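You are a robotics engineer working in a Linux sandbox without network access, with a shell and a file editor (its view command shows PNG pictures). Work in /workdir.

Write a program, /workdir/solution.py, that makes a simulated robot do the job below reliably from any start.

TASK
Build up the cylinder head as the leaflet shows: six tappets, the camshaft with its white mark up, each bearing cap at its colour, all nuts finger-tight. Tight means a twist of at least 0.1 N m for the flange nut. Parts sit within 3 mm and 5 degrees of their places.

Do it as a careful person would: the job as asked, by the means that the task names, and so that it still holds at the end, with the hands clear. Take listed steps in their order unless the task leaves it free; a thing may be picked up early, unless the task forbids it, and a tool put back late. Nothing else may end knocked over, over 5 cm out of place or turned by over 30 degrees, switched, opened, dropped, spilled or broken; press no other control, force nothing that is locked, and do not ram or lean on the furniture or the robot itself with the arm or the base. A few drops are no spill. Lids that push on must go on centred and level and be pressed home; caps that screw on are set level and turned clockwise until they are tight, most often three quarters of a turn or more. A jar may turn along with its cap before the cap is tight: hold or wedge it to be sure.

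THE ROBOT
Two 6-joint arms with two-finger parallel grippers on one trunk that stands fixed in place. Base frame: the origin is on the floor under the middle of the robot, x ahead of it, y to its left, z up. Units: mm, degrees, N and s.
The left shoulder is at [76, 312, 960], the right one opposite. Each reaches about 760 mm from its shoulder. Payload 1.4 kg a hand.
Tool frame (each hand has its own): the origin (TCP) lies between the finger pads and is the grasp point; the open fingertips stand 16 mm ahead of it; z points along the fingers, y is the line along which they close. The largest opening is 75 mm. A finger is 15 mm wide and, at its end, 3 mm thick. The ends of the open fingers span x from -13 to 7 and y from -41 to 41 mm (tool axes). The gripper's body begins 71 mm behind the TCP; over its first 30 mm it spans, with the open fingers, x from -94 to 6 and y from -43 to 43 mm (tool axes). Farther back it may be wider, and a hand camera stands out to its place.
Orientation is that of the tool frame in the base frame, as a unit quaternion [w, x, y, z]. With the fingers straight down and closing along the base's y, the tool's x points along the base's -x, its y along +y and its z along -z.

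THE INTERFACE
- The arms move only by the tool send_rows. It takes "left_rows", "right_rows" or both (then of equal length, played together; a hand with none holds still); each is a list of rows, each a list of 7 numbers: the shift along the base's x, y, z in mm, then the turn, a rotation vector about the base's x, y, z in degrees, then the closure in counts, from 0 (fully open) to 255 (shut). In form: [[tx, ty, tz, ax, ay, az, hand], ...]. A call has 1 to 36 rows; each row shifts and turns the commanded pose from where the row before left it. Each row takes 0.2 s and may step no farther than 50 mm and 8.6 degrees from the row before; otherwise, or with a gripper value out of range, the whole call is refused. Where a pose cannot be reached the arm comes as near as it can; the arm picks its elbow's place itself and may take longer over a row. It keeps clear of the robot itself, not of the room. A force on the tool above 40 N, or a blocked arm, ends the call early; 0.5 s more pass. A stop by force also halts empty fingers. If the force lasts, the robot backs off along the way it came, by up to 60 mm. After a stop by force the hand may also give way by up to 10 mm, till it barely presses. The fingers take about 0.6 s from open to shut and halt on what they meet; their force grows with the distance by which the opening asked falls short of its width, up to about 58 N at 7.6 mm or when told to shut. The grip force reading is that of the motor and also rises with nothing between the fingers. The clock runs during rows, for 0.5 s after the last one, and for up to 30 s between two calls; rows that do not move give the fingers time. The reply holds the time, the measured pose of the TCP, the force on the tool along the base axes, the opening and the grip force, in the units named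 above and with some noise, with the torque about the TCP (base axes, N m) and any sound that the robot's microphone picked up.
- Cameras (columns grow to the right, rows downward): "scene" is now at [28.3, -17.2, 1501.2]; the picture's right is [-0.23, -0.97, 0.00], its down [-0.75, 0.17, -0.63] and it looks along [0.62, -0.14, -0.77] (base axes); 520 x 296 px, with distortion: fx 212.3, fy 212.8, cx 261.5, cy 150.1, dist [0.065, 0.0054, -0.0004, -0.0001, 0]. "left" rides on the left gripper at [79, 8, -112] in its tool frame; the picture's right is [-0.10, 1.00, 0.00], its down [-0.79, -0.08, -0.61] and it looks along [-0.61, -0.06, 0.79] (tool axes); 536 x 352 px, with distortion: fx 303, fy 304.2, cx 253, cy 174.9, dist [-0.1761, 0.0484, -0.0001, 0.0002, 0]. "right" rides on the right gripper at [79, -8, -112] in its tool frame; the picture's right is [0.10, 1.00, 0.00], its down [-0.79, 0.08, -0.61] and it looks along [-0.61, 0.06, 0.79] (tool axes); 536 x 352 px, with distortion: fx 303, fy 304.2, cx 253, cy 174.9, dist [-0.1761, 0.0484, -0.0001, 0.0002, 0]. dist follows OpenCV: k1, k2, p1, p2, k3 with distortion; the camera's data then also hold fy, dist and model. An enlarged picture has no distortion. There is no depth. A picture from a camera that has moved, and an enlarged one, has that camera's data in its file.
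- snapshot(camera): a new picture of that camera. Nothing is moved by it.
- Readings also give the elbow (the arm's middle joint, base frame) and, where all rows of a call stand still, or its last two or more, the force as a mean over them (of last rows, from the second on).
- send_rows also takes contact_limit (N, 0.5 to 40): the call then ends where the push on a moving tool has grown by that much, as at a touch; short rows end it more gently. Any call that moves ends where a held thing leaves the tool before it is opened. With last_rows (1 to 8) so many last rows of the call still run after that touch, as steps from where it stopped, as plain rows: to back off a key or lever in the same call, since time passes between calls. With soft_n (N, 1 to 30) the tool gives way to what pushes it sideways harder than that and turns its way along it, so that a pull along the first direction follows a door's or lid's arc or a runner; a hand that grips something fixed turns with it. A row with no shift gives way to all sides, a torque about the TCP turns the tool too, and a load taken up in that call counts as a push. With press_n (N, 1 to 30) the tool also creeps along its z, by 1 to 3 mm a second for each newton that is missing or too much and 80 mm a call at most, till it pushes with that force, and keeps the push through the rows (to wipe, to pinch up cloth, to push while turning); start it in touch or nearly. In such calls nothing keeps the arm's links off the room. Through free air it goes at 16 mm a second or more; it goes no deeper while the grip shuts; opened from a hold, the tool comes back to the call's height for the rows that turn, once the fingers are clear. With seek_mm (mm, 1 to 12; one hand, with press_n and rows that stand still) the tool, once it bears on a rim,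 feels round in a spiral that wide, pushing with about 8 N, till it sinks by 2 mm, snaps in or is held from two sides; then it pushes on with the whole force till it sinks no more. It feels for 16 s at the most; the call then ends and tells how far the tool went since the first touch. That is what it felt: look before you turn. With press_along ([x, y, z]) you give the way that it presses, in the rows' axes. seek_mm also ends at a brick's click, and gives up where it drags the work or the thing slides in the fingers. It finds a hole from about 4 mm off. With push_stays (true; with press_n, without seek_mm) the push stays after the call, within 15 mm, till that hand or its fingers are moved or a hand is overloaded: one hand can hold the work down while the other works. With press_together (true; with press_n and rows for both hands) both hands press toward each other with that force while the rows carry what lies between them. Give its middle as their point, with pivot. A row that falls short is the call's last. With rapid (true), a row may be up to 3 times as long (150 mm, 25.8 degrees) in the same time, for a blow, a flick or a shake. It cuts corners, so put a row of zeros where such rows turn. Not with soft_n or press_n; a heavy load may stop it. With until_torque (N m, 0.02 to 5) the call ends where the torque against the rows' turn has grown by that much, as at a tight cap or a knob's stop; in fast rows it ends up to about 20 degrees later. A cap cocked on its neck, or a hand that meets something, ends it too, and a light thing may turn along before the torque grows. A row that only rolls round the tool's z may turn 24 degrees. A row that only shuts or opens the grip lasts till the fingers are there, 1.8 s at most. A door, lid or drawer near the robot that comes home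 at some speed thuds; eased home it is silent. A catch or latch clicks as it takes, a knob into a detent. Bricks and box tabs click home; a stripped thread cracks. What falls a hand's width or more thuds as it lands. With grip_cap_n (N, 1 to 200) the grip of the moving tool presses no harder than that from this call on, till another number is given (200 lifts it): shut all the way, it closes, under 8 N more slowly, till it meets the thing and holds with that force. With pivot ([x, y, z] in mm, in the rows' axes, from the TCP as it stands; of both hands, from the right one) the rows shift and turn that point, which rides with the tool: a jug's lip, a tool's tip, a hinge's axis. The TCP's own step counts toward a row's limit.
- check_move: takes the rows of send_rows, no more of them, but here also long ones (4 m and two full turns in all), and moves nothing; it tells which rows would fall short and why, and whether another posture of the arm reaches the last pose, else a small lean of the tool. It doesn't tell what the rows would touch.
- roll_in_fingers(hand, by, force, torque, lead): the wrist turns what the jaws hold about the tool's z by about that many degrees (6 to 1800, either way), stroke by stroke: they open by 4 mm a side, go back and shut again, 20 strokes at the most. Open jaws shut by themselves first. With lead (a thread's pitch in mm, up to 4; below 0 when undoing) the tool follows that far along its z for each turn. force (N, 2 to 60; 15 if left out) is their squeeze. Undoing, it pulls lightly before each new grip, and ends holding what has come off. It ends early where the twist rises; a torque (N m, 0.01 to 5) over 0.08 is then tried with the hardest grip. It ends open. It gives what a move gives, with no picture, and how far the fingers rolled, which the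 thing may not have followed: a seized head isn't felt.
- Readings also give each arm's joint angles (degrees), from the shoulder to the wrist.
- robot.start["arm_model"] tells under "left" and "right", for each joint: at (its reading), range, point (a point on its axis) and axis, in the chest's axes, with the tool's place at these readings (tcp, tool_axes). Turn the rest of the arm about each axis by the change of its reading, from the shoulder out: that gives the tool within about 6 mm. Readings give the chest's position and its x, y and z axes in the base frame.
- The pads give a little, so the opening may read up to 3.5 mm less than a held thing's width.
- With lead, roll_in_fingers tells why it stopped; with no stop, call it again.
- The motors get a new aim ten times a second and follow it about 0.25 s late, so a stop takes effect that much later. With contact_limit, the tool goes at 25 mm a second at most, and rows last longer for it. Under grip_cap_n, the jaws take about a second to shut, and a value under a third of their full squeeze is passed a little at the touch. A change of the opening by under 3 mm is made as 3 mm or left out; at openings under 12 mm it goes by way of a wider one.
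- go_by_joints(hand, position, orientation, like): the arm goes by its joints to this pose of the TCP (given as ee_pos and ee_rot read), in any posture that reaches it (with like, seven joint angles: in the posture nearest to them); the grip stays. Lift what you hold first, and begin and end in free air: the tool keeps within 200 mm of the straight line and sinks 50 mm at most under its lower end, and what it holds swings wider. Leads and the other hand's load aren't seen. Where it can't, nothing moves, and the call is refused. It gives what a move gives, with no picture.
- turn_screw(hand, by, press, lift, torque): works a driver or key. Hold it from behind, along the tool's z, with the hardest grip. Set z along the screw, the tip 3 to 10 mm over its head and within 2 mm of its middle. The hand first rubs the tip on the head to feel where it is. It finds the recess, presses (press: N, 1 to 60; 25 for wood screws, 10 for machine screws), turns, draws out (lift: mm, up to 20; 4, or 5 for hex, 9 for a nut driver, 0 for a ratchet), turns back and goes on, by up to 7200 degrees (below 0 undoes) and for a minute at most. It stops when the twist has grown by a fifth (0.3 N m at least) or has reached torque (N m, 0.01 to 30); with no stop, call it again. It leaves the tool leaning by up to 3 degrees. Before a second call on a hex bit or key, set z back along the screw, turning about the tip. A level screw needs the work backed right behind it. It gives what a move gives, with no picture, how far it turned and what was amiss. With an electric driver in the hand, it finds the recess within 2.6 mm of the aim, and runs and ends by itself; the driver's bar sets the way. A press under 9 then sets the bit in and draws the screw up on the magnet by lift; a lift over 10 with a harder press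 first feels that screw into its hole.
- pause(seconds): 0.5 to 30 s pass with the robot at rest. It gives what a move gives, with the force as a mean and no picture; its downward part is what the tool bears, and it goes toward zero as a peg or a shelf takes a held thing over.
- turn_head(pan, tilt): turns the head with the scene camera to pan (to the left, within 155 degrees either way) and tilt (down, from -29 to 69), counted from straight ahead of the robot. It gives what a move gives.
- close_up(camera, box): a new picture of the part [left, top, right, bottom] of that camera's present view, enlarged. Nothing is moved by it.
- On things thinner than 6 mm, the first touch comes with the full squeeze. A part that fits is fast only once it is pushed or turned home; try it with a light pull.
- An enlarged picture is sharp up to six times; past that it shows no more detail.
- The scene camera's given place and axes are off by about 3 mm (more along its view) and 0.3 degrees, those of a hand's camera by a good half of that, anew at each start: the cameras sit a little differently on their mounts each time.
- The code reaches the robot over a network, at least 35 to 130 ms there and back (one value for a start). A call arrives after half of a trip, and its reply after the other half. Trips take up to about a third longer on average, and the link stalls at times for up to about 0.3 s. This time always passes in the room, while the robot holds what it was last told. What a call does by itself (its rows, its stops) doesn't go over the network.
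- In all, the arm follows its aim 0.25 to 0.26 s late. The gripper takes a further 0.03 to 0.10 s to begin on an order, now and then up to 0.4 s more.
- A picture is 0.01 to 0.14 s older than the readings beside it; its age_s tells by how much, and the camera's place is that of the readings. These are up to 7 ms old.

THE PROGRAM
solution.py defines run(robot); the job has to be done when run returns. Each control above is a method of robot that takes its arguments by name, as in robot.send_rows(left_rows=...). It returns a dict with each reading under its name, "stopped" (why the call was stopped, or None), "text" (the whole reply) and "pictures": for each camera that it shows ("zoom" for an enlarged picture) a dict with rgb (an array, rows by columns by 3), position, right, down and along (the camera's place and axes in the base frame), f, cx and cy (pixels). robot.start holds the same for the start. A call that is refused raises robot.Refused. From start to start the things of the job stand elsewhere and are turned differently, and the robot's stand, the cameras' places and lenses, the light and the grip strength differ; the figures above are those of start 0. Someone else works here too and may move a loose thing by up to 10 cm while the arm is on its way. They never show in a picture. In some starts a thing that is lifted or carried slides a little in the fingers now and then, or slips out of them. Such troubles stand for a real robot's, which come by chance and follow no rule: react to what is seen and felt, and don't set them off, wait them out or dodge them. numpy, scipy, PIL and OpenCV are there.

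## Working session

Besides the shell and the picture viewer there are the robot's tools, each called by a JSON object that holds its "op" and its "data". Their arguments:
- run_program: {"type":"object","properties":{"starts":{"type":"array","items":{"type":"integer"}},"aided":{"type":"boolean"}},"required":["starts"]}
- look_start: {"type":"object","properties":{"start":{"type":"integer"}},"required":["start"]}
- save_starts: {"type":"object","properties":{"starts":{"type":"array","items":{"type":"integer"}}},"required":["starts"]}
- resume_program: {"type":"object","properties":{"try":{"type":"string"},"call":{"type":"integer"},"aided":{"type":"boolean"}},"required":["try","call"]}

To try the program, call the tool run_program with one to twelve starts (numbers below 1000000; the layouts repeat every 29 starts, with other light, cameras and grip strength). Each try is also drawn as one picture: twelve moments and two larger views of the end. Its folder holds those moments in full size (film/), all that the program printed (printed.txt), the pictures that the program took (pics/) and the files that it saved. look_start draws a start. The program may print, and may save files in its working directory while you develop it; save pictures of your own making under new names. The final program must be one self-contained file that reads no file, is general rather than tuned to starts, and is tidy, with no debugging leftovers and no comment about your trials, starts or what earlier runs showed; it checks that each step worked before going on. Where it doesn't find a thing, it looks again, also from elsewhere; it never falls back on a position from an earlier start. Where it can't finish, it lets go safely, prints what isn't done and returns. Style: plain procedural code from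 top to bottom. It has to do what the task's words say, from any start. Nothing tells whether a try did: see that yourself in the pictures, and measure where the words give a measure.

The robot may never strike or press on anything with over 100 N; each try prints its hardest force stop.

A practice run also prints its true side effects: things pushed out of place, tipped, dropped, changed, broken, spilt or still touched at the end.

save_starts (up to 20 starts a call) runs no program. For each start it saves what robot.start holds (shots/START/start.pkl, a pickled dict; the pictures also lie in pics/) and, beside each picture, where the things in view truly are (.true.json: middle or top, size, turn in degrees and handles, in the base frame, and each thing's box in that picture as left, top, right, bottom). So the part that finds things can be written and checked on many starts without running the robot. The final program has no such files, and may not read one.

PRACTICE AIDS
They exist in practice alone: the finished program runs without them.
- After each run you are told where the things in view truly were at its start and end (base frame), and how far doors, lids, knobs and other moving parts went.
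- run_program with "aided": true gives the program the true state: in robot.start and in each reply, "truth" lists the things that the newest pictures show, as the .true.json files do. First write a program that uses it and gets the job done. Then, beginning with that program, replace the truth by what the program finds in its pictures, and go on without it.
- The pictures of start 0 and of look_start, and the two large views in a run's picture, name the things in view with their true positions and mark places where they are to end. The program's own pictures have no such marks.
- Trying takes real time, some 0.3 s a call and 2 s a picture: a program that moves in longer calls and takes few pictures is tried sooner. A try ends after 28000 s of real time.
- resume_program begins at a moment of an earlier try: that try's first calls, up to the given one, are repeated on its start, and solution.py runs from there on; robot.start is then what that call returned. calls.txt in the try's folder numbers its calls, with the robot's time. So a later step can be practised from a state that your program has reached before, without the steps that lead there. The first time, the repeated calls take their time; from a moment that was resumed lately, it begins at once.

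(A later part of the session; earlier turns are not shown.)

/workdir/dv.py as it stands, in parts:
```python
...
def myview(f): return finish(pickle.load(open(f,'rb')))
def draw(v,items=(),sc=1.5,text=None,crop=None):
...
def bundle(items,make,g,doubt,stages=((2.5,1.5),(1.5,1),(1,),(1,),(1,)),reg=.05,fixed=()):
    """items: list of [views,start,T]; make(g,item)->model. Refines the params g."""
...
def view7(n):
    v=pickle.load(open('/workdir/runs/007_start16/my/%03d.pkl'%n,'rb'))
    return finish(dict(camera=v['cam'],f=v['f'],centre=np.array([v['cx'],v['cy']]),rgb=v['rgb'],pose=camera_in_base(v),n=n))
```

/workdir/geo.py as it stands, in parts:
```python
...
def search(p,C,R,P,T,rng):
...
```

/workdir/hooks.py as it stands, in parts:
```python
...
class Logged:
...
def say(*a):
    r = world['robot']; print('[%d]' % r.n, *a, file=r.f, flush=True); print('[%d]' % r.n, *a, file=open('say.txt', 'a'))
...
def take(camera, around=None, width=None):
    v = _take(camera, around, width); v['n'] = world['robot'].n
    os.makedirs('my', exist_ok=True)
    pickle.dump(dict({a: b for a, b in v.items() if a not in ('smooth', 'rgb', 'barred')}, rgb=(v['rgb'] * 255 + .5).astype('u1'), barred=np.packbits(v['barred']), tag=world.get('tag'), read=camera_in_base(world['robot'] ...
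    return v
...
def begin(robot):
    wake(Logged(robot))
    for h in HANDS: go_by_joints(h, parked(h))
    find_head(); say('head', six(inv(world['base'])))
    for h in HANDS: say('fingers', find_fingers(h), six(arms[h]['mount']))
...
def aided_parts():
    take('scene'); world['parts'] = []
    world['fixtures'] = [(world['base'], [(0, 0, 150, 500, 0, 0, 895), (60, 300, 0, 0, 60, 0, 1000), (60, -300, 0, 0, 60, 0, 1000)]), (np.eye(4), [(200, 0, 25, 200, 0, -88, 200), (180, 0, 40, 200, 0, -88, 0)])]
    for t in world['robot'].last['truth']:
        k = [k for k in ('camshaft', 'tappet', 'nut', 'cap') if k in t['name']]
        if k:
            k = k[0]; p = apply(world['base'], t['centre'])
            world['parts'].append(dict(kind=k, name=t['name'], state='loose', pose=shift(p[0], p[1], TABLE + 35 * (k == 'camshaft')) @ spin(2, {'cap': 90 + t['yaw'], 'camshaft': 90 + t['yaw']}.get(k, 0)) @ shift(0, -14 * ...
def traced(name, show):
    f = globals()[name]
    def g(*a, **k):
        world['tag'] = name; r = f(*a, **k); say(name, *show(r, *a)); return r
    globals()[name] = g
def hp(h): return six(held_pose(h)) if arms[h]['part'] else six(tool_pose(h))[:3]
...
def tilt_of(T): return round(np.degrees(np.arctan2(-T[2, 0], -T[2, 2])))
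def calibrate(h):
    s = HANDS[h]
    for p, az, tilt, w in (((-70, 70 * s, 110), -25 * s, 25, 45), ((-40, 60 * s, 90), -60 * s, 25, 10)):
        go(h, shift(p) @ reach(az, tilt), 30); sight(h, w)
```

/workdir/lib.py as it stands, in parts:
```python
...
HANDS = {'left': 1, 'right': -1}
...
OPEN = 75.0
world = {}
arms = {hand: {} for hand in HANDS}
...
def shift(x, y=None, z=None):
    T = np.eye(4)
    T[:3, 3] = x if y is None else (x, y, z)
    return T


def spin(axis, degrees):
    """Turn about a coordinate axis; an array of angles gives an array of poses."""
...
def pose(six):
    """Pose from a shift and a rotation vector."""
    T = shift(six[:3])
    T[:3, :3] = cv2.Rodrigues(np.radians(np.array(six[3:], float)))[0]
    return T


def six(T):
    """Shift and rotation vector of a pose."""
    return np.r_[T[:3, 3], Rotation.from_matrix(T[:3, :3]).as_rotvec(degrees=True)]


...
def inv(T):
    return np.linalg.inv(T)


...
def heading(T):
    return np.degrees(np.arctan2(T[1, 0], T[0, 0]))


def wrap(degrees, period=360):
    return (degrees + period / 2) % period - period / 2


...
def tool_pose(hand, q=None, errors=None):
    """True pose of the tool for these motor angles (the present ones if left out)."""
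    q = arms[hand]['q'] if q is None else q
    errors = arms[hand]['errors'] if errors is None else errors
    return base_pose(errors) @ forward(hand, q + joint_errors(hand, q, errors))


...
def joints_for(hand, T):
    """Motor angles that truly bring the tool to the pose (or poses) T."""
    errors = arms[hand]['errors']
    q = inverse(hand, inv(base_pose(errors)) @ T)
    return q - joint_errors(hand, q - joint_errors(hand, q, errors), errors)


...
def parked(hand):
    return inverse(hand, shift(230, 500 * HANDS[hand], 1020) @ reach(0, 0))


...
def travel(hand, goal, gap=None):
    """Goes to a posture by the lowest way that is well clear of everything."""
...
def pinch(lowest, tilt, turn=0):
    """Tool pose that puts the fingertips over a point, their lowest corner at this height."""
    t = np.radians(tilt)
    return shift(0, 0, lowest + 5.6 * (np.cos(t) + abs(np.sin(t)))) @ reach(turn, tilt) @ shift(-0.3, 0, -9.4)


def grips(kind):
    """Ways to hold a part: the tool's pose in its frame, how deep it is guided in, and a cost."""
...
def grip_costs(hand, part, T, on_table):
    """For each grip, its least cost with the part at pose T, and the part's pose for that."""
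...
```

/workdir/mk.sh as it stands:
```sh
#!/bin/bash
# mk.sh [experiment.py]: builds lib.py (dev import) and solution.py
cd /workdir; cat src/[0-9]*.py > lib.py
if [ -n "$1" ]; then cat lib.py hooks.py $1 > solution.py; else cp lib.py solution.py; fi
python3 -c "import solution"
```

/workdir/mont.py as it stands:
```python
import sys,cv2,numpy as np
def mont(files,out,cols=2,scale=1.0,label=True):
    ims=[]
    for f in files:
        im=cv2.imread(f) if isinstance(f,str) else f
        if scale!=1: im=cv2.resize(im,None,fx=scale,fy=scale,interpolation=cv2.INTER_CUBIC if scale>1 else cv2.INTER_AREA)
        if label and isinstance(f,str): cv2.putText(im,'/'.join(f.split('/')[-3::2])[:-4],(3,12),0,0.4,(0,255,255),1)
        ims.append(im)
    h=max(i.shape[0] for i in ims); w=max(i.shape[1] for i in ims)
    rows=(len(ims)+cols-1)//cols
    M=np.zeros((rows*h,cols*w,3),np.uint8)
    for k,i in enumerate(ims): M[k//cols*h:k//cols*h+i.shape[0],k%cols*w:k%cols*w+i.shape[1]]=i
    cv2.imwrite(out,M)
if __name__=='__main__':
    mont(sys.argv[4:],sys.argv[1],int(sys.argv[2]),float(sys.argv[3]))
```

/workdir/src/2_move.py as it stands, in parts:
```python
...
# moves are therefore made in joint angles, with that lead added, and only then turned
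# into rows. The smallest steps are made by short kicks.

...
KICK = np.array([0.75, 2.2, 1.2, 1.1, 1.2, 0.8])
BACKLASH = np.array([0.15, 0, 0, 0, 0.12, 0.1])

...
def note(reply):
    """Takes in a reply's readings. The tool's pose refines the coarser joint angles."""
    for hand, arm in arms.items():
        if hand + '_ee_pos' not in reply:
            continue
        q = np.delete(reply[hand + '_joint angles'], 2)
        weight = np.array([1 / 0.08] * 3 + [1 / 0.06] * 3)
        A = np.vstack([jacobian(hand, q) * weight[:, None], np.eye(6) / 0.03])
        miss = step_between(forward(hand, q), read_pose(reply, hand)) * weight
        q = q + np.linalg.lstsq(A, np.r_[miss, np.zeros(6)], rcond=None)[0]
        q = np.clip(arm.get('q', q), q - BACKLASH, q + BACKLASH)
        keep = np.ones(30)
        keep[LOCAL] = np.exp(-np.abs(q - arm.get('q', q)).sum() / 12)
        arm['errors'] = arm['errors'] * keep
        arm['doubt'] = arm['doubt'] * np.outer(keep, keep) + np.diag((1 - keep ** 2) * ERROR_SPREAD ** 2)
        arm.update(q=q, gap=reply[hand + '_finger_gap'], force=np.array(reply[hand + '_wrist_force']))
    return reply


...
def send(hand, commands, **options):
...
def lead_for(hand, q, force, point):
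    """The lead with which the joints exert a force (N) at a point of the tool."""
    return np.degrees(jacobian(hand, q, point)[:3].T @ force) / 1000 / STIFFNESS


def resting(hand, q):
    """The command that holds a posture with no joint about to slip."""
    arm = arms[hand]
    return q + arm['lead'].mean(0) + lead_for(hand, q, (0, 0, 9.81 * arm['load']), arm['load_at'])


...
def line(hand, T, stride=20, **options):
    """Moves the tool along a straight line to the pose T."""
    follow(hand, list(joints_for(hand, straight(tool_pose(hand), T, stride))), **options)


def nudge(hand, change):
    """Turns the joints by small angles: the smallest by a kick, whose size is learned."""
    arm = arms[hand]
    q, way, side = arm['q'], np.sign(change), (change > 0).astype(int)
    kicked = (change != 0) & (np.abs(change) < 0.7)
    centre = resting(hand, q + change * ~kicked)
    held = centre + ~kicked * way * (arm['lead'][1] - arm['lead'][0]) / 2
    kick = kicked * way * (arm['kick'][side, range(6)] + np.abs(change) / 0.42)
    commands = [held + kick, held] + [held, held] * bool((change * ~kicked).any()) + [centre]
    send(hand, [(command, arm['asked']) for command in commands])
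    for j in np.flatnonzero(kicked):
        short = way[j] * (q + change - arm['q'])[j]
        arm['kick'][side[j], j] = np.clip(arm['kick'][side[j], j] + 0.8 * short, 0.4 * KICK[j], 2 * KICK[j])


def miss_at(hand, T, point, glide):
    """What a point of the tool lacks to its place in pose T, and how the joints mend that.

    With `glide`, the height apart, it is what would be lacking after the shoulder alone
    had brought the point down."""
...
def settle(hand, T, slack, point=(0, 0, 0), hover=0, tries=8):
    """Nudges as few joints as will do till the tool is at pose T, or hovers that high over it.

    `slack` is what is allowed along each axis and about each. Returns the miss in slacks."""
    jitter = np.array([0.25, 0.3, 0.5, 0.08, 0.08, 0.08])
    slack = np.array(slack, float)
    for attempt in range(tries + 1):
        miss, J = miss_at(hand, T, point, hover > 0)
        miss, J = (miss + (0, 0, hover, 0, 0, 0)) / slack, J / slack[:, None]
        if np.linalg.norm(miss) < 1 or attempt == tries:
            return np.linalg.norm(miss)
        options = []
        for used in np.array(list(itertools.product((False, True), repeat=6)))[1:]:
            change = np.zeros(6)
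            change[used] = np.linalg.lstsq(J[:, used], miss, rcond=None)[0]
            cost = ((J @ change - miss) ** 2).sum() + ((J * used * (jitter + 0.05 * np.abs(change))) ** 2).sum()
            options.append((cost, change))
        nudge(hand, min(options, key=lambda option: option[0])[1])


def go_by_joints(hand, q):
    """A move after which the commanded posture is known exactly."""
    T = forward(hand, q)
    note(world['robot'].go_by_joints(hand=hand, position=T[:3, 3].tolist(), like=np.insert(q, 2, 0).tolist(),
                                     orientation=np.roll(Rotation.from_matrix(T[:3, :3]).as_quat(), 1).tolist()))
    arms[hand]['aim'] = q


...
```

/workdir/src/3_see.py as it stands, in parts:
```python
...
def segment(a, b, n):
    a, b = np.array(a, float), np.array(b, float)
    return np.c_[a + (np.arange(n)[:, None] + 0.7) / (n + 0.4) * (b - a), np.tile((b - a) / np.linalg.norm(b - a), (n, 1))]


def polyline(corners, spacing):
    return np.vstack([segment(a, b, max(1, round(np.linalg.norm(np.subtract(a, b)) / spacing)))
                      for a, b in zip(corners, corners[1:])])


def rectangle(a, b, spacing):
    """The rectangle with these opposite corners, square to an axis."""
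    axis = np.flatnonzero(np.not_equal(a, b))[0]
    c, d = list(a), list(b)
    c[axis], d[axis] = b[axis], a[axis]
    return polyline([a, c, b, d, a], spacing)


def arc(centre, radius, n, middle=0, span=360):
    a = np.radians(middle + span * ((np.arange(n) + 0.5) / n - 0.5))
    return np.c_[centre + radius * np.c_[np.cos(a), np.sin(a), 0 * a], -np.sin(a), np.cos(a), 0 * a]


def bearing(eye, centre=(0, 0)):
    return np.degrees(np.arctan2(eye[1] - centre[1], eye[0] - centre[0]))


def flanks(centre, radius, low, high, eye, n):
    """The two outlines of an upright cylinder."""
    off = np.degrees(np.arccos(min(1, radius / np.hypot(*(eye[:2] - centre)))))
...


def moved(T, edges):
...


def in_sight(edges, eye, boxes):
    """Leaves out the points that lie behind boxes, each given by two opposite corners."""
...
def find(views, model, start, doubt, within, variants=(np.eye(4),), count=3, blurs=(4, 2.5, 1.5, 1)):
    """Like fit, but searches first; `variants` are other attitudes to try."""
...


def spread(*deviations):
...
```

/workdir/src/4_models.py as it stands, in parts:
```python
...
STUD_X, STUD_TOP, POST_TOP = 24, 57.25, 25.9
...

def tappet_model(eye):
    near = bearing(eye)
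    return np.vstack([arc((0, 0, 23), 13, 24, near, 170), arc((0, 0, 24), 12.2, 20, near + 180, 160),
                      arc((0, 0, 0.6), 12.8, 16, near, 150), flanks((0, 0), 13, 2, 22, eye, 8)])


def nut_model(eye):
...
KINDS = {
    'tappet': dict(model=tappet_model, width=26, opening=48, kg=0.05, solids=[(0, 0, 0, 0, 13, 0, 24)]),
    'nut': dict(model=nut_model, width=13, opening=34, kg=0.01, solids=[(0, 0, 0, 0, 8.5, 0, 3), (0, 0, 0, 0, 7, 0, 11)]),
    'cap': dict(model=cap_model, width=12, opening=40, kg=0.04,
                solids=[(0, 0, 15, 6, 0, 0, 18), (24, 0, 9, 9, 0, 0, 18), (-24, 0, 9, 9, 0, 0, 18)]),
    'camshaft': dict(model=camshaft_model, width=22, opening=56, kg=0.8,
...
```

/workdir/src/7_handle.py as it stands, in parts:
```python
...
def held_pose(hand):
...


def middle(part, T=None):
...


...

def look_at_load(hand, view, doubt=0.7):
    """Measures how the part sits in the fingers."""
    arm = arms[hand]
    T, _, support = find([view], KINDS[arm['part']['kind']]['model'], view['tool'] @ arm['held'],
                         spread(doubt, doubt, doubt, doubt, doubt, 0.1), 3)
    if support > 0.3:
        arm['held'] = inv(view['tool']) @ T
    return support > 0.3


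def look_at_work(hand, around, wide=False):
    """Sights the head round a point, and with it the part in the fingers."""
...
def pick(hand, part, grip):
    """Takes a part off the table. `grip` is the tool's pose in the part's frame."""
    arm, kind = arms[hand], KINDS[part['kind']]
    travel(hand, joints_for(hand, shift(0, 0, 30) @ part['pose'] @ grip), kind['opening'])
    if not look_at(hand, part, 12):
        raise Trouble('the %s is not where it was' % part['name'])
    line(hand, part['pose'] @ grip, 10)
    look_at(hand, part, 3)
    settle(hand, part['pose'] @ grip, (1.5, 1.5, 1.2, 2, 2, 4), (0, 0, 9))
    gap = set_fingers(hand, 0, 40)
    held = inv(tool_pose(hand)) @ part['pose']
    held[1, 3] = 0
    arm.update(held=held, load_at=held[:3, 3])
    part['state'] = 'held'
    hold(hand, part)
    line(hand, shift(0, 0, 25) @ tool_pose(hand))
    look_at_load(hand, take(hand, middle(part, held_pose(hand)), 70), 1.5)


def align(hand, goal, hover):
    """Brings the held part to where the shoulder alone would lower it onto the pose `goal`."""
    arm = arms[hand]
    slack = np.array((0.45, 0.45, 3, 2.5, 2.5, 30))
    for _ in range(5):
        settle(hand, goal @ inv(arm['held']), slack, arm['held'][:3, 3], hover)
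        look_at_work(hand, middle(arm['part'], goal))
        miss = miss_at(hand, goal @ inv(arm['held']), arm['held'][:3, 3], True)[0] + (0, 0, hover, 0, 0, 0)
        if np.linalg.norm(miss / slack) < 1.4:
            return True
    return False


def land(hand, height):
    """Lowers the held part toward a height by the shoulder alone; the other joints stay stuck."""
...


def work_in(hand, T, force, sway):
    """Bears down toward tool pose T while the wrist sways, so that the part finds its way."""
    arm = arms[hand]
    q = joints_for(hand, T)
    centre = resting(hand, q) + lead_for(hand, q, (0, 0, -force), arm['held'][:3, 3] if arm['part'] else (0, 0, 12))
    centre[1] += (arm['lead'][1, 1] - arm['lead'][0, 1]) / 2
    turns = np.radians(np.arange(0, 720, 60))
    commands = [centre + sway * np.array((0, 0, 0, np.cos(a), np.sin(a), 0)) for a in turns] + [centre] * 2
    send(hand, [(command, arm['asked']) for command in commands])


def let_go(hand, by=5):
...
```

View /workdir/tmp/a.png

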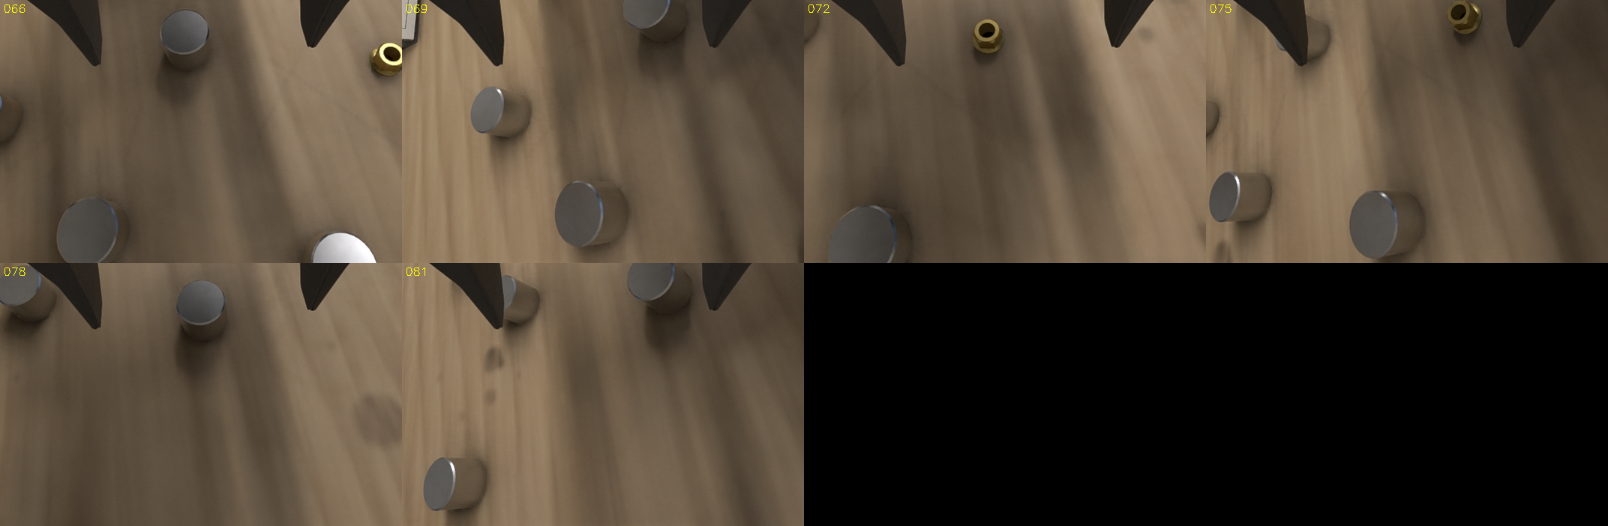

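```bash
cd /workdir; python3 - <<'E'
import re
def sub(f,a,b):
    s=open(f).read(); assert a in s,(f,a); open(f,'w').write(s.replace(a,b))
def func(f,name,new):
    s=open(f).read(); m=re.search(r'^def %s\(.*?(?=^\S|\Z)'%name,s[s.index('def %s('%name):].replace('\n','\n',1),re.S|re.M) if False else None
open('ed.py','w').write('''import re
def sub(f,a,b):
    f='/workdir/'+f; s=open(f).read(); assert s.count(a)==1,(f,a,s.count(a)); open(f,'w').write(s.replace(a,b))
def func(f,name,new):
    f='/workdir/'+f; s=open(f).read(); i=s.index('def %s('%name); m=re.compile(r'\\n\\n\\n(?=\\S)|\\n*\\Z').search(s,i)
    open(f,'w').write(s[:i]+new.strip('\\n')+s[m.start():] if new else s[:i]+s[m.end():])
''')
from ed import *
sub('src/2_move.py',"# into rows. The smallest steps are made by short kicks.","# into rows. The smallest steps are made by short kicks, or by a shaking that dies away.")
sub('src/2_move.py',"BACKLASH = ","SHAKEN = np.array([True, False, False, False, True, True])\nBACKLASH = ")
sub('src/2_move.py',"""        q = q + np.linalg.lstsq(A, np.r_[miss, np.zeros(6)], rcond=None)[0]
""","""        q = arm['read'] = q + np.linalg.lstsq(A, np.r_[miss, np.zeros(6)], rcond=None)[0]
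""")
func('src/2_move.py','nudge','''
def nudge(hand, change):
    """Turns the joints by small angles, and learns from how far they went."""
    arm = arms[hand]
    goal, way, side = arm['q'] + change, np.sign(change), (change > 0).astype(int)
    shaken = (change != 0) & SHAKEN
    kicked = (change != 0) & ~SHAKEN & (np.abs(change) < 0.7)
    commands = np.tile(resting(hand, goal - change * kicked), (17 if shaken.any() else 5, 1))
    commands[:4] += ~kicked * ~shaken * way * (arm['lead'][1] - arm['lead'][0]) / 2
    commands[0] += kicked * way * (arm['kick'][side, range(6)] + np.abs(change) / 0.42)
    for k, size in enumerate(np.linspace(1.8, 0.8, len(commands) - 1)):
        commands[k] += shaken * KICK * size * np.cos(np.radians(90 * k + np.array((0, 0, 0, 0, 0, 90))))
    send(hand, [(command, arm['asked']) for command in commands])
    arm['q'] = np.where(shaken, arm['read'], arm['q'])
    arm['lead'] += 0.6 * shaken * np.clip(goal - arm['q'], -0.4, 0.4)
    for j in np.flatnonzero(kicked):
        short = way[j] * (goal - arm['q'])[j]
        arm['kick'][side[j], j] = np.clip(arm['kick'][side[j], j] + 0.8 * short, 0.4 * KICK[j], 2 * KICK[j])
''')
sub('src/2_move.py',"jitter = np.array([0.25, 0.3, 0.5, 0.08, 0.08, 0.08])","jitter = np.array([0.07, 0.25, 0.5, 0.1, 0.07, 0.12])")
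sub('src/2_move.py',"(jitter + 0.05 * np.abs(change))","(jitter + 0.1 * np.abs(change))")
func('src/4_models.py','tappet_model','''
def tappet_model(eye):
    near = bearing(eye)
    return np.vstack([arc((0, 0, 24), 12.2, 48, near), arc((0, 0, 23.3), 12.95, 12, near, 140),
                      arc((0, 0, 0.8), 12.95, 14, near, 150), flanks((0, 0), 12.95, 2, 12, eye, 6)])
''')
func('src/7_handle.py','look_at_load','''
def look_at_load(hand, view, doubt=0.7):
    """Measures how the part sits in the fingers."""
    arm = arms[hand]
    T, _, support = find([dict(view, barred=0 * view['barred'])], KINDS[arm['part']['kind']]['model'], view['tool'] @ arm['held'],
                         spread(doubt, doubt, doubt, doubt, doubt, doubt), 3, blurs=(3, 2, 1.3, 1))
    if support > 0.3:
        arm['held'] = inv(view['tool']) @ T
    return support
''')
func('src/7_handle.py','work_in','''
def work_in(hand, T, force, sway):
    """Bears down toward tool pose T and pushes round in a widening circle, so that the part finds its way."""
    arm = arms[hand]
    q = joints_for(hand, T)
    centre = resting(hand, q) + np.eye(6)[1] * (arm['lead'][1, 1] - arm['lead'][0, 1]) / 2
    pushes = [(size * np.cos(k), size * np.sin(k), -force) for k, size in enumerate(np.linspace(*sway, 19))]
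    send(hand, [(centre + lead_for(hand, q, push, arm['held'][:3, 3]), arm['asked']) for push in pushes + [(0, 0, -force)] * 2])
''')
sub('src/7_handle.py',"""    slack = np.array((0.45, 0.45, 3, 2.5, 2.5, 30))
    for _ in range(5):
        settle(hand, goal @ inv(arm['held']), slack, arm['held'][:3, 3], hover)""","""    slack = np.array((0.6, 0.6, 3, 2.5, 2.5, 1.2 if arm['part']['kind'] == 'cap' else 15))
    for _ in range(3):
        settle(hand, goal @ inv(arm['held']), slack, arm['held'][:3, 3], hover, 4)""")
sub('src/7_handle.py',"settle(hand, part['pose'] @ grip, (1.5, 1.5, 1.2, 2, 2, 4), (0, 0, 9))","settle(hand, part['pose'] @ grip, (1.8, 1.8, 1.2, 2.5, 2.5, 5), (0, 0, 9), tries=4)")
E
cat >> hooks.py <<'E'
traced('look_at_load', lambda r, h, *a: (round(r, 2), six(arms[h]['held'])))
traced('nudge', lambda r, h, c: (c, hp(h)))
def save(name):
    pickle.dump(({k: v for k, v in world.items() if k != 'robot'}, arms), open('/workdir/tmp/state_%s.pkl' % name, 'wb')); say('SAVED', name)
def load(robot, name):
    w, a = pickle.load(open('/workdir/tmp/state_%s.pkl' % name, 'rb')); world.update(w, robot=Logged(robot))
    for h in HANDS: arms[h].update(a[h])
def plan(part, mouth, hands=HANDS):
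    best = (np.inf,); G = grips(part['kind'])
    for h in hands:
        a, A = grip_costs(h, part, part['pose'], True); b, B = grip_costs(h, part, mouth, False); k = (a + b).argmin()
        if (a + b)[k] < best[0]: best = ((a + b)[k], h, G[k][0], G[k][1], A[k], B[k])
    say('=== plan', part['name'], best[0], best[1], 'tilt', tilt_of(best[2]), 'sink', best[3], 'az', heading(best[4]), heading(best[5]))
    return best[1:]
def insert(h, goal, sink):
    arm = arms[h]; z = goal[2, 3]; at = goal[:3, 3]
    travel(h, joints_for(h, shift(0, 0, 35) @ goal @ inv(arm['held']))); look_at_work(h, at + (0, 0, 20), True)
    for attempt in range(3):
        line(h, shift(0, 0, 7) @ goal @ inv(arm['held']), 5, free=attempt == 0); look_at_work(h, at + (0, 0, 8), True)
        align(h, goal, 5)
        land(h, z - min(sink, 6)); look_at_work(h, at)
        for sway in ((0.8, 1.5), (1.4, 2.2)):
            if held_pose(h)[2, 3] > z - min(sink, 6) + 1.5:
                work_in(h, shift(0, 0, -min(sink, 6)) @ goal @ inv(arm['held']), 0.5, sway); look_at_work(h, at)
        if held_pose(h)[2, 3] < z - 2: break
    if sink > 6: line(h, shift(0, 0, -sink) @ goal @ inv(arm['held']), 4, free=False); look_at_work(h, at)
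E
cat > exp_i.py <<'E'
def run(robot):
    begin(robot); aided_parts(); calibrate('right'); go_by_joints('right', parked('right'))
    part = [p for p in world['parts'] if 'yellow' in p['name']][0]
    h, grip, sink, part['pose'], goal = plan(part, shift(0, 0, STUD_TOP), ['right'])
    pick(h, part, grip); save('capheld'); insert(h, goal, sink)
    let_go(h); take(h, (0, 0, 40), 120); part['state'] = 'fitted'; part['pose'] = shift(0, 0, POST_TOP)
    line(h, shift(0, 0, 45) @ tool_pose(h), 8, free=False); take(h, (0, 0, 40), 120)
    travel(h, parked(h), OPEN); calibrate('left'); take('scene', (0, 0, 0), 300); save('cap')
    h = 'left'; part = [p for p in world['parts'] if 'nut' in p['name']][0]
    for tilt, az in ((0, 0), (15, 40), (30, -60)):
        for up in (30, 3):
            line(h, shift(0, 0, up) @ part['pose'] @ pinch(4, tilt, az), gap=34) if up == 3 else travel(h, joints_for(h, shift(0, 0, up) @ part['pose'] @ pinch(4, tilt, az)), 34)
            take(h, middle(part), 60)
E
./mk.sh exp_i.py
```

```text
(no output)
```

{"op": "run_program", "data": {"starts": [2], "aided": true}}

```text
start 2: the program crashed; ended at 81 s after 60 calls; force stops 0; side effects: none; picture: runs/019_start2/film.png
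truly, at the start (base frame, mm): bucket tappet middle [380.0, 216.0, 752.0], turned -10.0 degrees; bucket tappet middle [391.0, 313.0, 752.0], turned -40.0 degrees; bucket tappet middle [323.0, 373.0, 752.0], turned 35.0 degrees; bucket tappet middle [429.0, 257.0, 752.0], turned -99.0 degrees; bucket tappet middle [588.0, 260.0, 752.0], turned 17.0 degrees; bucket tappet middle [505.0, 313.0, 752.0], turned 106.0 degrees; camshaft middle [266.0, -230.0, 775.0], turned -97.0 degrees; red-marked bearing cap middle [459.0, -261.0, 749.0], turned -144.0 degrees; yellow-marked bearing cap middle [611.0, -363.0, 749.0], turned 130.0 degrees; blue-marked bearing cap middle [535.0, -219.0, 749.0], turned 164.0 degrees; flange nut middle [278.0, 191.0, 745.0], turned -119.0 degrees; flange nut middle [270.0, 261.0, 745.0], turned -46.0 degrees; flange nut middle [250.0, 357.0, 745.0], turned 82.0 degrees; flange nut middle [237.0, 129.0, 745.0], turned -69.0 degrees; flange nut middle [328.0, 210.0, 745.0], turned 6.0 degrees; flange nut middle [302.0, 312.0, 745.0], turned -121.0 degrees
truly, at the end (base frame, mm): bucket tappet middle [380.0, 216.0, 752.0], turned -10.0 degrees; bucket tappet middle [391.0, 313.0, 752.0], turned -40.0 degrees; bucket tappet middle [323.0, 373.0, 752.0], turned 35.0 degrees; bucket tappet middle [429.0, 257.0, 752.0], turned -99.0 degrees; bucket tappet middle [588.0, 260.0, 752.0], turned 17.0 degrees; bucket tappet middle [505.0, 313.0, 752.0], turned 106.0 degrees; camshaft middle [266.0, -230.0, 775.0], turned -97.0 degrees; red-marked bearing cap middle [459.0, -261.0, 749.0], turned -144.0 degrees; yellow-marked bearing cap middle [475.0, 0.0, 864.0], turned 90.0 degrees; blue-marked bearing cap middle [535.0, -219.0, 749.0],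 turned 164.0 degrees; flange nut middle [278.0, 191.0, 745.0], turned -119.0 degrees; flange nut middle [270.0, 261.0, 745.0], turned -46.0 degrees; flange nut middle [250.0, 357.0, 745.0], turned 82.0 degrees; flange nut middle [237.0, 129.0, 745.0], turned -69.0 degrees; flange nut middle [328.0, 210.0, 745.0], turned 6.0 degrees; flange nut middle [302.0, 312.0, 745.0], turned -121.0 degrees
Traceback (most recent call last):
  File "solution.py", line 1100, in run
    line(h, shift(0, 0, up) @ part['pose'] @ pinch(4, tilt, az), gap=34) if up == 3 else travel(h, joints_for(h, shift(0, 0, up) @ part['pose'] @ pinch(4, tilt, az)), 34)
    ~~~~^^^^^^^^^^^^^^^^^^^^^^^^^^^^^^^^^^^^^^^^^^^^^^^^^^^^^^^^^^^^^^^^
  File "solution.py", line 288, in line
    follow(hand, list(joints_for(hand, straight(tool_pose(hand), T, stride))), **options)
    ~~~~~~^^^^^^^^^^^^^^^^^^^^^^^^^^^^^^^^^^^^^^^^^^^^^^^^^^^^^^^^^^^^^^^^^^^^^^^^^^^^^^^
  File "solution.py", line 272, in follow
    send(hand, [(q, arm['asked'] if gap is None else gap) for q in commands + commands[-1:] * rest])
    ~~~~^^^^^^^^^^^^^^^^^^^^^^^^^^^^^^^^^^^^^^^^^^^^^^^^^^^^^^^^^^^^^^^^^^^^^^^^^^^^^^^^^^^^^^^^^^^^
  File "solution.py", line 249, in send
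    raise Trouble('the %s arm was stopped: %s' % (hand, reply['stopped'] or 'out of reach'))
<run_path>.Trouble: the left arm was stopped: out of reach
```

```bash
cd /workdir; cut -c1-170 runs/019_start2/say.txt | sed 's/  */ /g' | head -70
```

```text
[6] head [478.94 0. 832.84 0.06 -0.15 -0.32]
[7] fingers True [ 80.02 6.51 -113.02 -28.49 -31.28 91.72]
[8] fingers True [ 78.47 -7.82 -114.92 -30.49 -27.68 81.09]
[11] sight 0.71 [ 3.79 5.9 13.69 2.24 -1.99 -1.78]
[13] sight 0.65 [ 1.17 -1.92 0.72 -0.11 0.05 -0.15]
[14] === plan yellow-marked bearing cap 5.569534908770781 right tilt 30 sink 22 az 39.99999999999999 0.0
[16] look_at True [ 134.4 -367.83 -91.89 -0.8 0.17 40. ]
[18] look_at True [ 135.84 -363.14 -93.05 -0.45 -0.26 40.01]
[19] nudge [ 1.29 0. 0. 0. 2.93 -0.36] [ 133.01 -365.1 -65.88]
[20] nudge [0. 0. 0. 0. 0. 1.08] [ 132.68 -364.53 -65.73]
[21] nudge [0. 0. 0. 0. 0.13 0.46] [ 132.44 -364.51 -65.73]
[22] nudge [ 0. 0. 0. 0. 0. -0.08] [ 132.53 -364.56 -65.64]
[22] settle 2.28 [ 132.53 -364.56 -65.64]
[23] set_fingers 11.1
[25] look_at_load 0.38 [ 9.03 1.43 25.38 -0.79 -152.53 2.75]
[25] pick [ 9.03 1.43 25.38 -0.79 -152.53 2.75]
[25] SAVED capheld
[29] look_at_load 0.44 [ 9.9 0.48 24.12 0.3 -152.1 1.07]
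[29] look_at_work 0.68 [-3.72 2.47 88.46 -0.89 1.02 -0.14] [ 9.9 0.48 24.12]
[32] look_at_load 0.48 [ 10.79 0.4 23.11 0.38 -151.94 0.85]
[32] look_at_work 0.69 [-1.55 -1.21 61.89 -0.44 0.71 0.16] [10.79 0.4 23.11]
[33] nudge [ 0. 0. 0. -0.59 0. 0. ] [ 0.84 0.75 62.26 -0.04 0.22 0.17]
[33] settle 0.82 [ 0.84 0.75 62.26 -0.04 0.22 0.17]
[34] look_at_load 0.48 [ 11.05 0.49 22.53 0.39 -151.46 1.16]
[34] look_at_work 0.58 [ 0.43 0.81 62.75 0.18 0.67 0.21] [11.05 0.49 22.53]
[35] land [-0.36 0.15 55.28 -0.37 1.36 0.2 ] [-0.07 1.5 -0.35 0.01 0.15 0.08]
[36] look_at_load 0.48 [ 11.11 0.46 22.45 0.45 -151.44 1.07]
[36] look_at_work 0.7 [-0.12 0.11 55.74 -0.39 1.3 0.12] [11.11 0.46 22.45]
[37] work_in [-0.08 0.22 41.06 -0.29 1.12 0.11] [ 0.13 -0.28 0.33 0.08 0.61 0.18]
[38] look_at_load 0.46 [ 10.94 0.39 22.71 0.32 -151.5 0.59]
[38] look_at_work 0.78 [ 0.32 -0.15 40.85 -0.67 1.06 0.07] [10.94 0.39 22.71]
[40] look_at_load 0.4 [ 10.63 0.47 23.13 0.32 -151.63 0.57]
[40] look_at_work 0.62 [ 0.54 0.3 32.15 -0.16 0.31 -0.26] [10.63 0.47 23.13]
[48] sight 0.59 [ 6.14 -2.04 12.8 -1.71 -1.04 0.76]
[50] sight 0.59 [0.1 1.57 0.91 0.39 0.13 0.32]
[51] SAVED cap
```

```bash
cd /workdir; tail -8 runs/019_start2/log.txt | cut -c1-500; cat > tmp/a.py <<'E'
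from dv import *
fs=sorted(glob.glob('runs/019_start2/my/*.pkl')); ims=[]
for f in fs:
    v=myview(f)
    if v['n'] in (16,25,34,36,40,43) or v['n']>51: ims.append(draw(v,(),.75,v['n']))
mont(ims,'tmp/a.png',4)
E
./py tmp/a.py
```

```text
53 send_rows {'left_rows': 11} t 74.5 ([267.1, 189.8, 785.3], [-0.3, -0.1, 1.1], [-0.04, 0.05, -0.03], 34.2, 0.1) []
54 close_up {'camera': 'left', 'box': [210, 94, 313, 162]} t None 
55 send_rows {'left_rows': 3} t 75.8 ([270.3, 192.5, 759.6], [-0.5, -0.8, 0.8], [-0.04, 0.03, -0.03], 34.2, 0.0) []
56 close_up {'camera': 'left', 'box': [197, 106, 315, 184]} t None 
57 send_rows {'left_rows': 2} t 77.0 ([279.4, 187.7, 806.1], [-0.6, -0.6, -1.4], [-0.02, -0.02, 0.02], 34.2, 0.0) []
58 send_rows {'left_rows': 11} t 79.8 ([270.0, 191.8, 789.2], [-0.2, 0.7, 1.0], [-0.06, 0.06, -0.04], 34.2, 0.1) []
59 close_up {'camera': 'left', 'box': [196, 65, 303, 136]} t None 
60 send_rows {'left_rows': 3} t 80.8 ([271.3, 192.3, 773.1], [0.2, -0.4, 1.6], [-0.04, 0.04, 0.0], 34.2, 0.1) []
```

View /workdir/tmp/a.png

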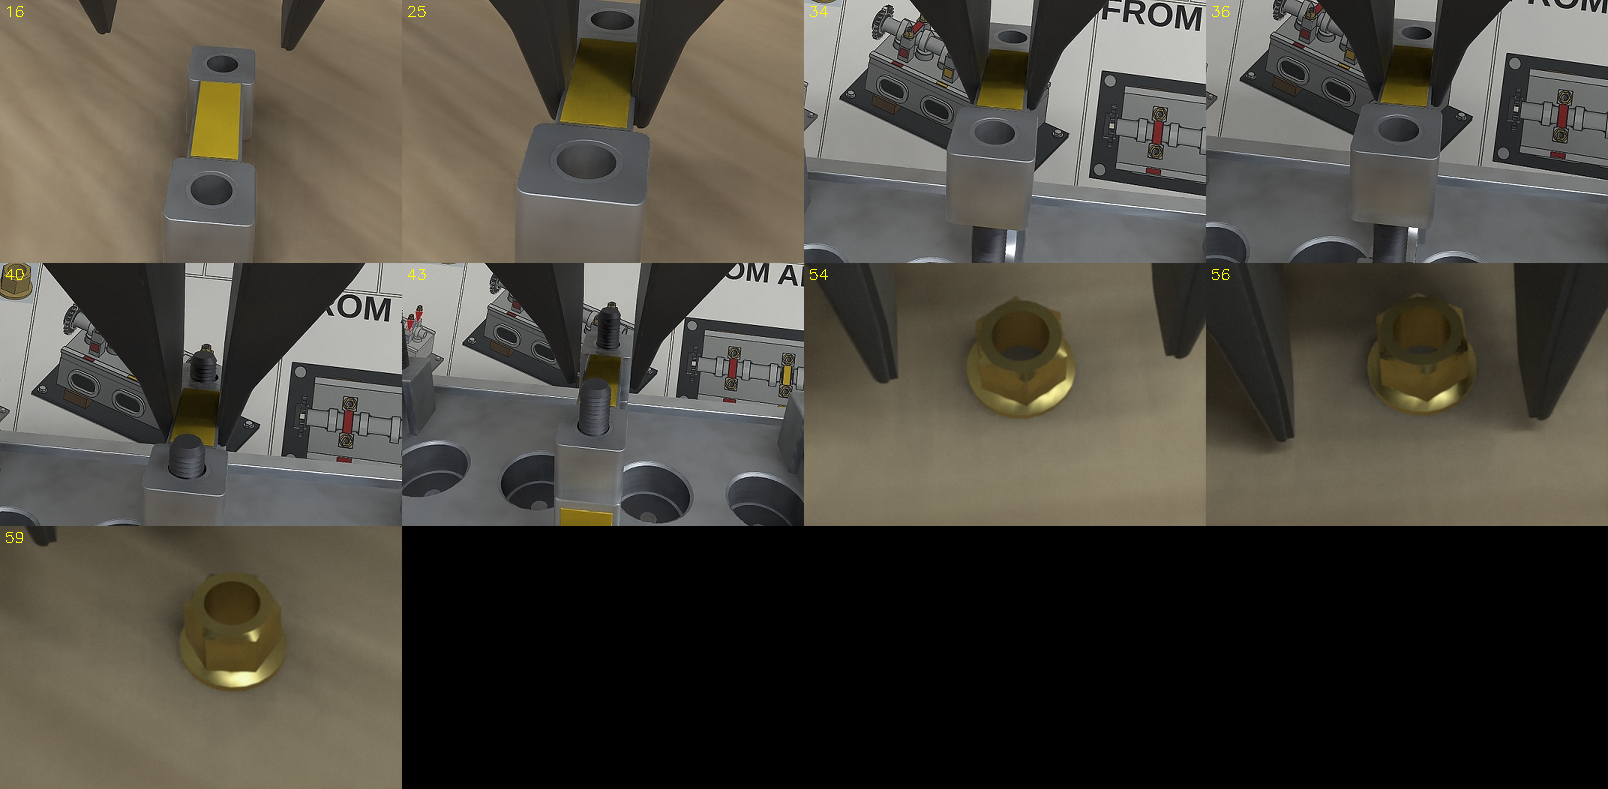

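```bash
cd /workdir; cat > tmp/a.py <<'E'
from dv import *
def make(g,it):
    def model(eye):
        near=bearing(eye)
        e=[arc((0,0,11),g['ro'],24,near),arc((0,0,11),g['ri'],24,near),arc((0,0,g['zb']),8.5,20,near,190),arc((0,0,g['zf']),8.5,10,near,120)]
        for k in range(6):
            if abs(wrap(60*k+30-near))<115: e.append(moved(spin(2,60*k+30),segment((g['rc'],0,3),(g['rc'],0,9.5),4)))
            if abs(wrap(60*k-near))<75: e.append(moved(spin(2,60*k),polyline([(6.5,-3.75,g['zc']),(6.5,0,g['zm']),(6.5,3.75,g['zc'])],1.8)))
        return np.vstack(e)
    return model
g=dict(ro=6.3,ri=4.3,zb=0,zf=.9,rc=7.5,zc=2,zm=2.7); items=[]
for n in (54,56,59):
    v=myview('runs/019_start2/my/%04d.pkl'%n); T0=shift(278-478.9,191,-88)
    best=max((find([v],make(g,0),T0@spin(2,a),spread(8,8,8,1,1,10),12,count=4) for a in range(0,60,10)),key=lambda r:r[2]); print(six(best[0]),best[2])
    items.append([[v],best[0],best[0]])
g=bundle(items,make,g,spread(3,3,3,1,1,5),stages=((2,1.5),(1.5,),(1.5,),(1,),(1,)),reg=3)
mont([draw(it[0][0],[(make(g,it),it[2])],3,it[0][0]['n'],(530,560)) for it in items],'tmp/a.png',3)
E
./py tmp/a.py
```

```text
[-196.51  186.68  -90.01   -0.7    -0.66   30.9 ] 0.463774069695902
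[-195.87  186.87  -90.11   -0.34   -0.91   28.23] 0.39136345492359387
[-196.15  187.32  -89.32   -0.41   -0.78   29.78] 0.45451566562834966
{'ro': 6.22, 'ri': 4.34, 'zb': 0.28, 'zf': 1.4, 'rc': 7.6, 'zc': 2.64, 'zm': 2.53} support [0.54 0.47 0.53]
```

View /workdir/tmp/a.png

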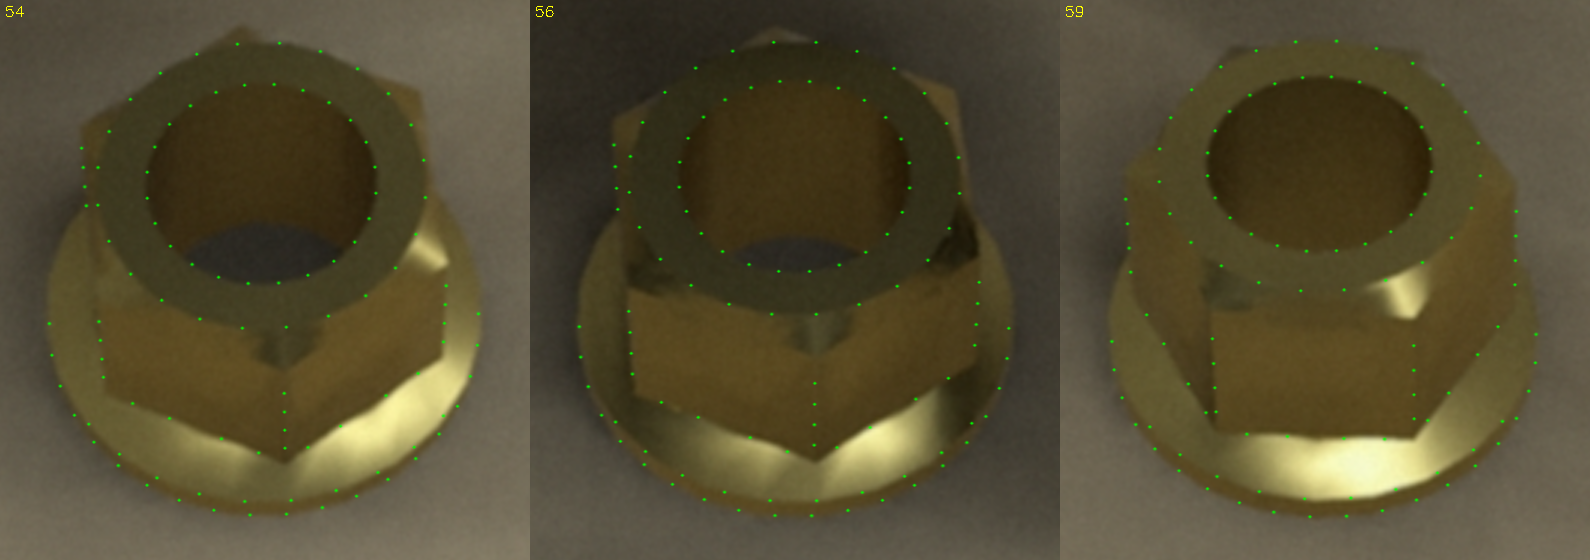

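```bash
cd /workdir; python3 - <<'E'
from ed import *
func('src/4_models.py','nut_model','''
def nut_model(eye):
    """A flange nut, its flats square to x."""
    near = bearing(eye)
    edges = [arc((0, 0, 11), 6.22, 24, near), arc((0, 0, 11), 4.34, 24, near),
             arc((0, 0, 0.28), 8.5, 20, near, 190), arc((0, 0, 1.4), 8.5, 10, near, 120)]
    for turn in range(0, 360, 60):
        if abs(wrap(turn + 30 - near)) < 115:
            edges.append(moved(spin(2, turn + 30), segment((7.55, 0, 3), (7.55, 0, 9.5), 4)))
        if abs(wrap(turn - near)) < 75:
            edges.append(moved(spin(2, turn), segment((6.5, -3.75, 2.6), (6.5, 3.75, 2.6), 4)))
    return np.vstack(edges)
''')
E
cat > tmp/a.py <<'E'
from dv import *
def make(g,it):
    def model(eye):
        e=[rectangle((-g['px'],-g['py'],g['pz']),(g['px'],g['py'],g['pz']),1.5)]
        for s in (-1,1):
            e+=[arc((24*s,0,18),g['hr'],16),segment((g['xi']*s,-7,18),(g['xi']*s,7,18),5),segment((g['xo']*s,-7,18),(g['xo']*s,7,18),6),segment((g['xb']*s,-7,g['zb']),(g['xb']*s,7,g['zb']),6)]
            for t in (-1,1):
                e+=[segment((17*s,g['yo']*t,18),(31*s,g['yo']*t,18),6),segment((17*s,g['yb']*t,g['zb']),(31*s,g['yb']*t,g['zb']),5)]
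            e.append(moved(shift(0,6*s,0)@spin(0,90),arc((0,0,0),g['ar'],10,90,170)))
            for x,y in itertools.product((17,31),(-7,7)):
                f=flanks((x*s,y),g['cr'],2,16,eye,4); out=(f[:,:2]-(x*s,y))*(np.sign(x-24)*s,np.sign(y)); e.append(f[(out>-.2).all(1)])
        return in_sight(np.vstack(e),eye,[(-33,-8.5,0,-15,8.5,17.8),(15,-8.5,0,33,8.5,17.8),(-15,-6,0,15,6,17.8)])
    return model
g=dict(px=14.7,py=5.5,pz=18,hr=4.4,xi=15.3,xo=32.7,xb=33,zb=.3,yo=8.7,yb=9,ar=11.5,cr=2); items=[]
held=pose([11,0.4,22.6,0.4,-151.5,1])
if __name__=='__main__':
  for n in (16,18,25,28,31,34,36):
    v=myview('runs/019_start2/my/%04d.pkl'%n); T0={16:shift(134.4,-367.8,-91.9)@spin(2,40),18:shift(135.8,-363.1,-93)@spin(2,40)}.get(n,v['tool']@held)
    if n>16: v['barred'][:]=0
    best=find([v],make(g,0),T0,spread(3,3,3,2,2,3),4,count=4); items.append([[v],best[0],best[0]])
  for n,(x,y,yaw) in ((214,(523,-318,22)),(217,(523,-318,22))):
    v=view7(n); T0=shift(x,y,740)@spin(2,90+yaw); best=find([v],make(g,0),T0,spread(15,15,15,4,4,5),25,[spin(2,a) for a in (-5,0,5)],count=4); items.append([[v],best[0],best[0]])
  g=bundle(items,make,g,spread(3,3,3,2,2,3),stages=((2,1.5),(1.5,),(1.5,),(1,),(1,)),reg=3)
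  for it in items[2:7]: print(six(inv(it[0][0]['tool'])@it[2]))
  mont([draw(it[0][0],[(make(g,it),it[2])],1.6,it[0][0]['n'],(400,560)) for it in items[:8]],'tmp/a.png',4)
E
./py tmp/a.py
```

```text
{'px': 14.65, 'py': 5.26, 'pz': 18.19, 'hr': 4.31, 'xi': 14.92, 'xo': 32.76, 'xb': 33.2, 'zb': 0.21, 'yo': 9.05, 'yb': 9.25, 'ar': 11.63, 'cr': 2.11} support [0.61 0.66 0.57 0.6  0.59 0.59 0.58 0.68 0.65]
[  10.42    0.53   23.34    0.4  -152.05    1.18]
[  10.79    0.5    22.84    0.48 -151.88    1.29]
[  11.08    0.45   22.58    0.43 -151.78    1.14]
[  11.01    0.48   22.65    0.33 -151.69    0.94]
[  10.91    0.51   22.8     0.52 -151.76    1.11]
```

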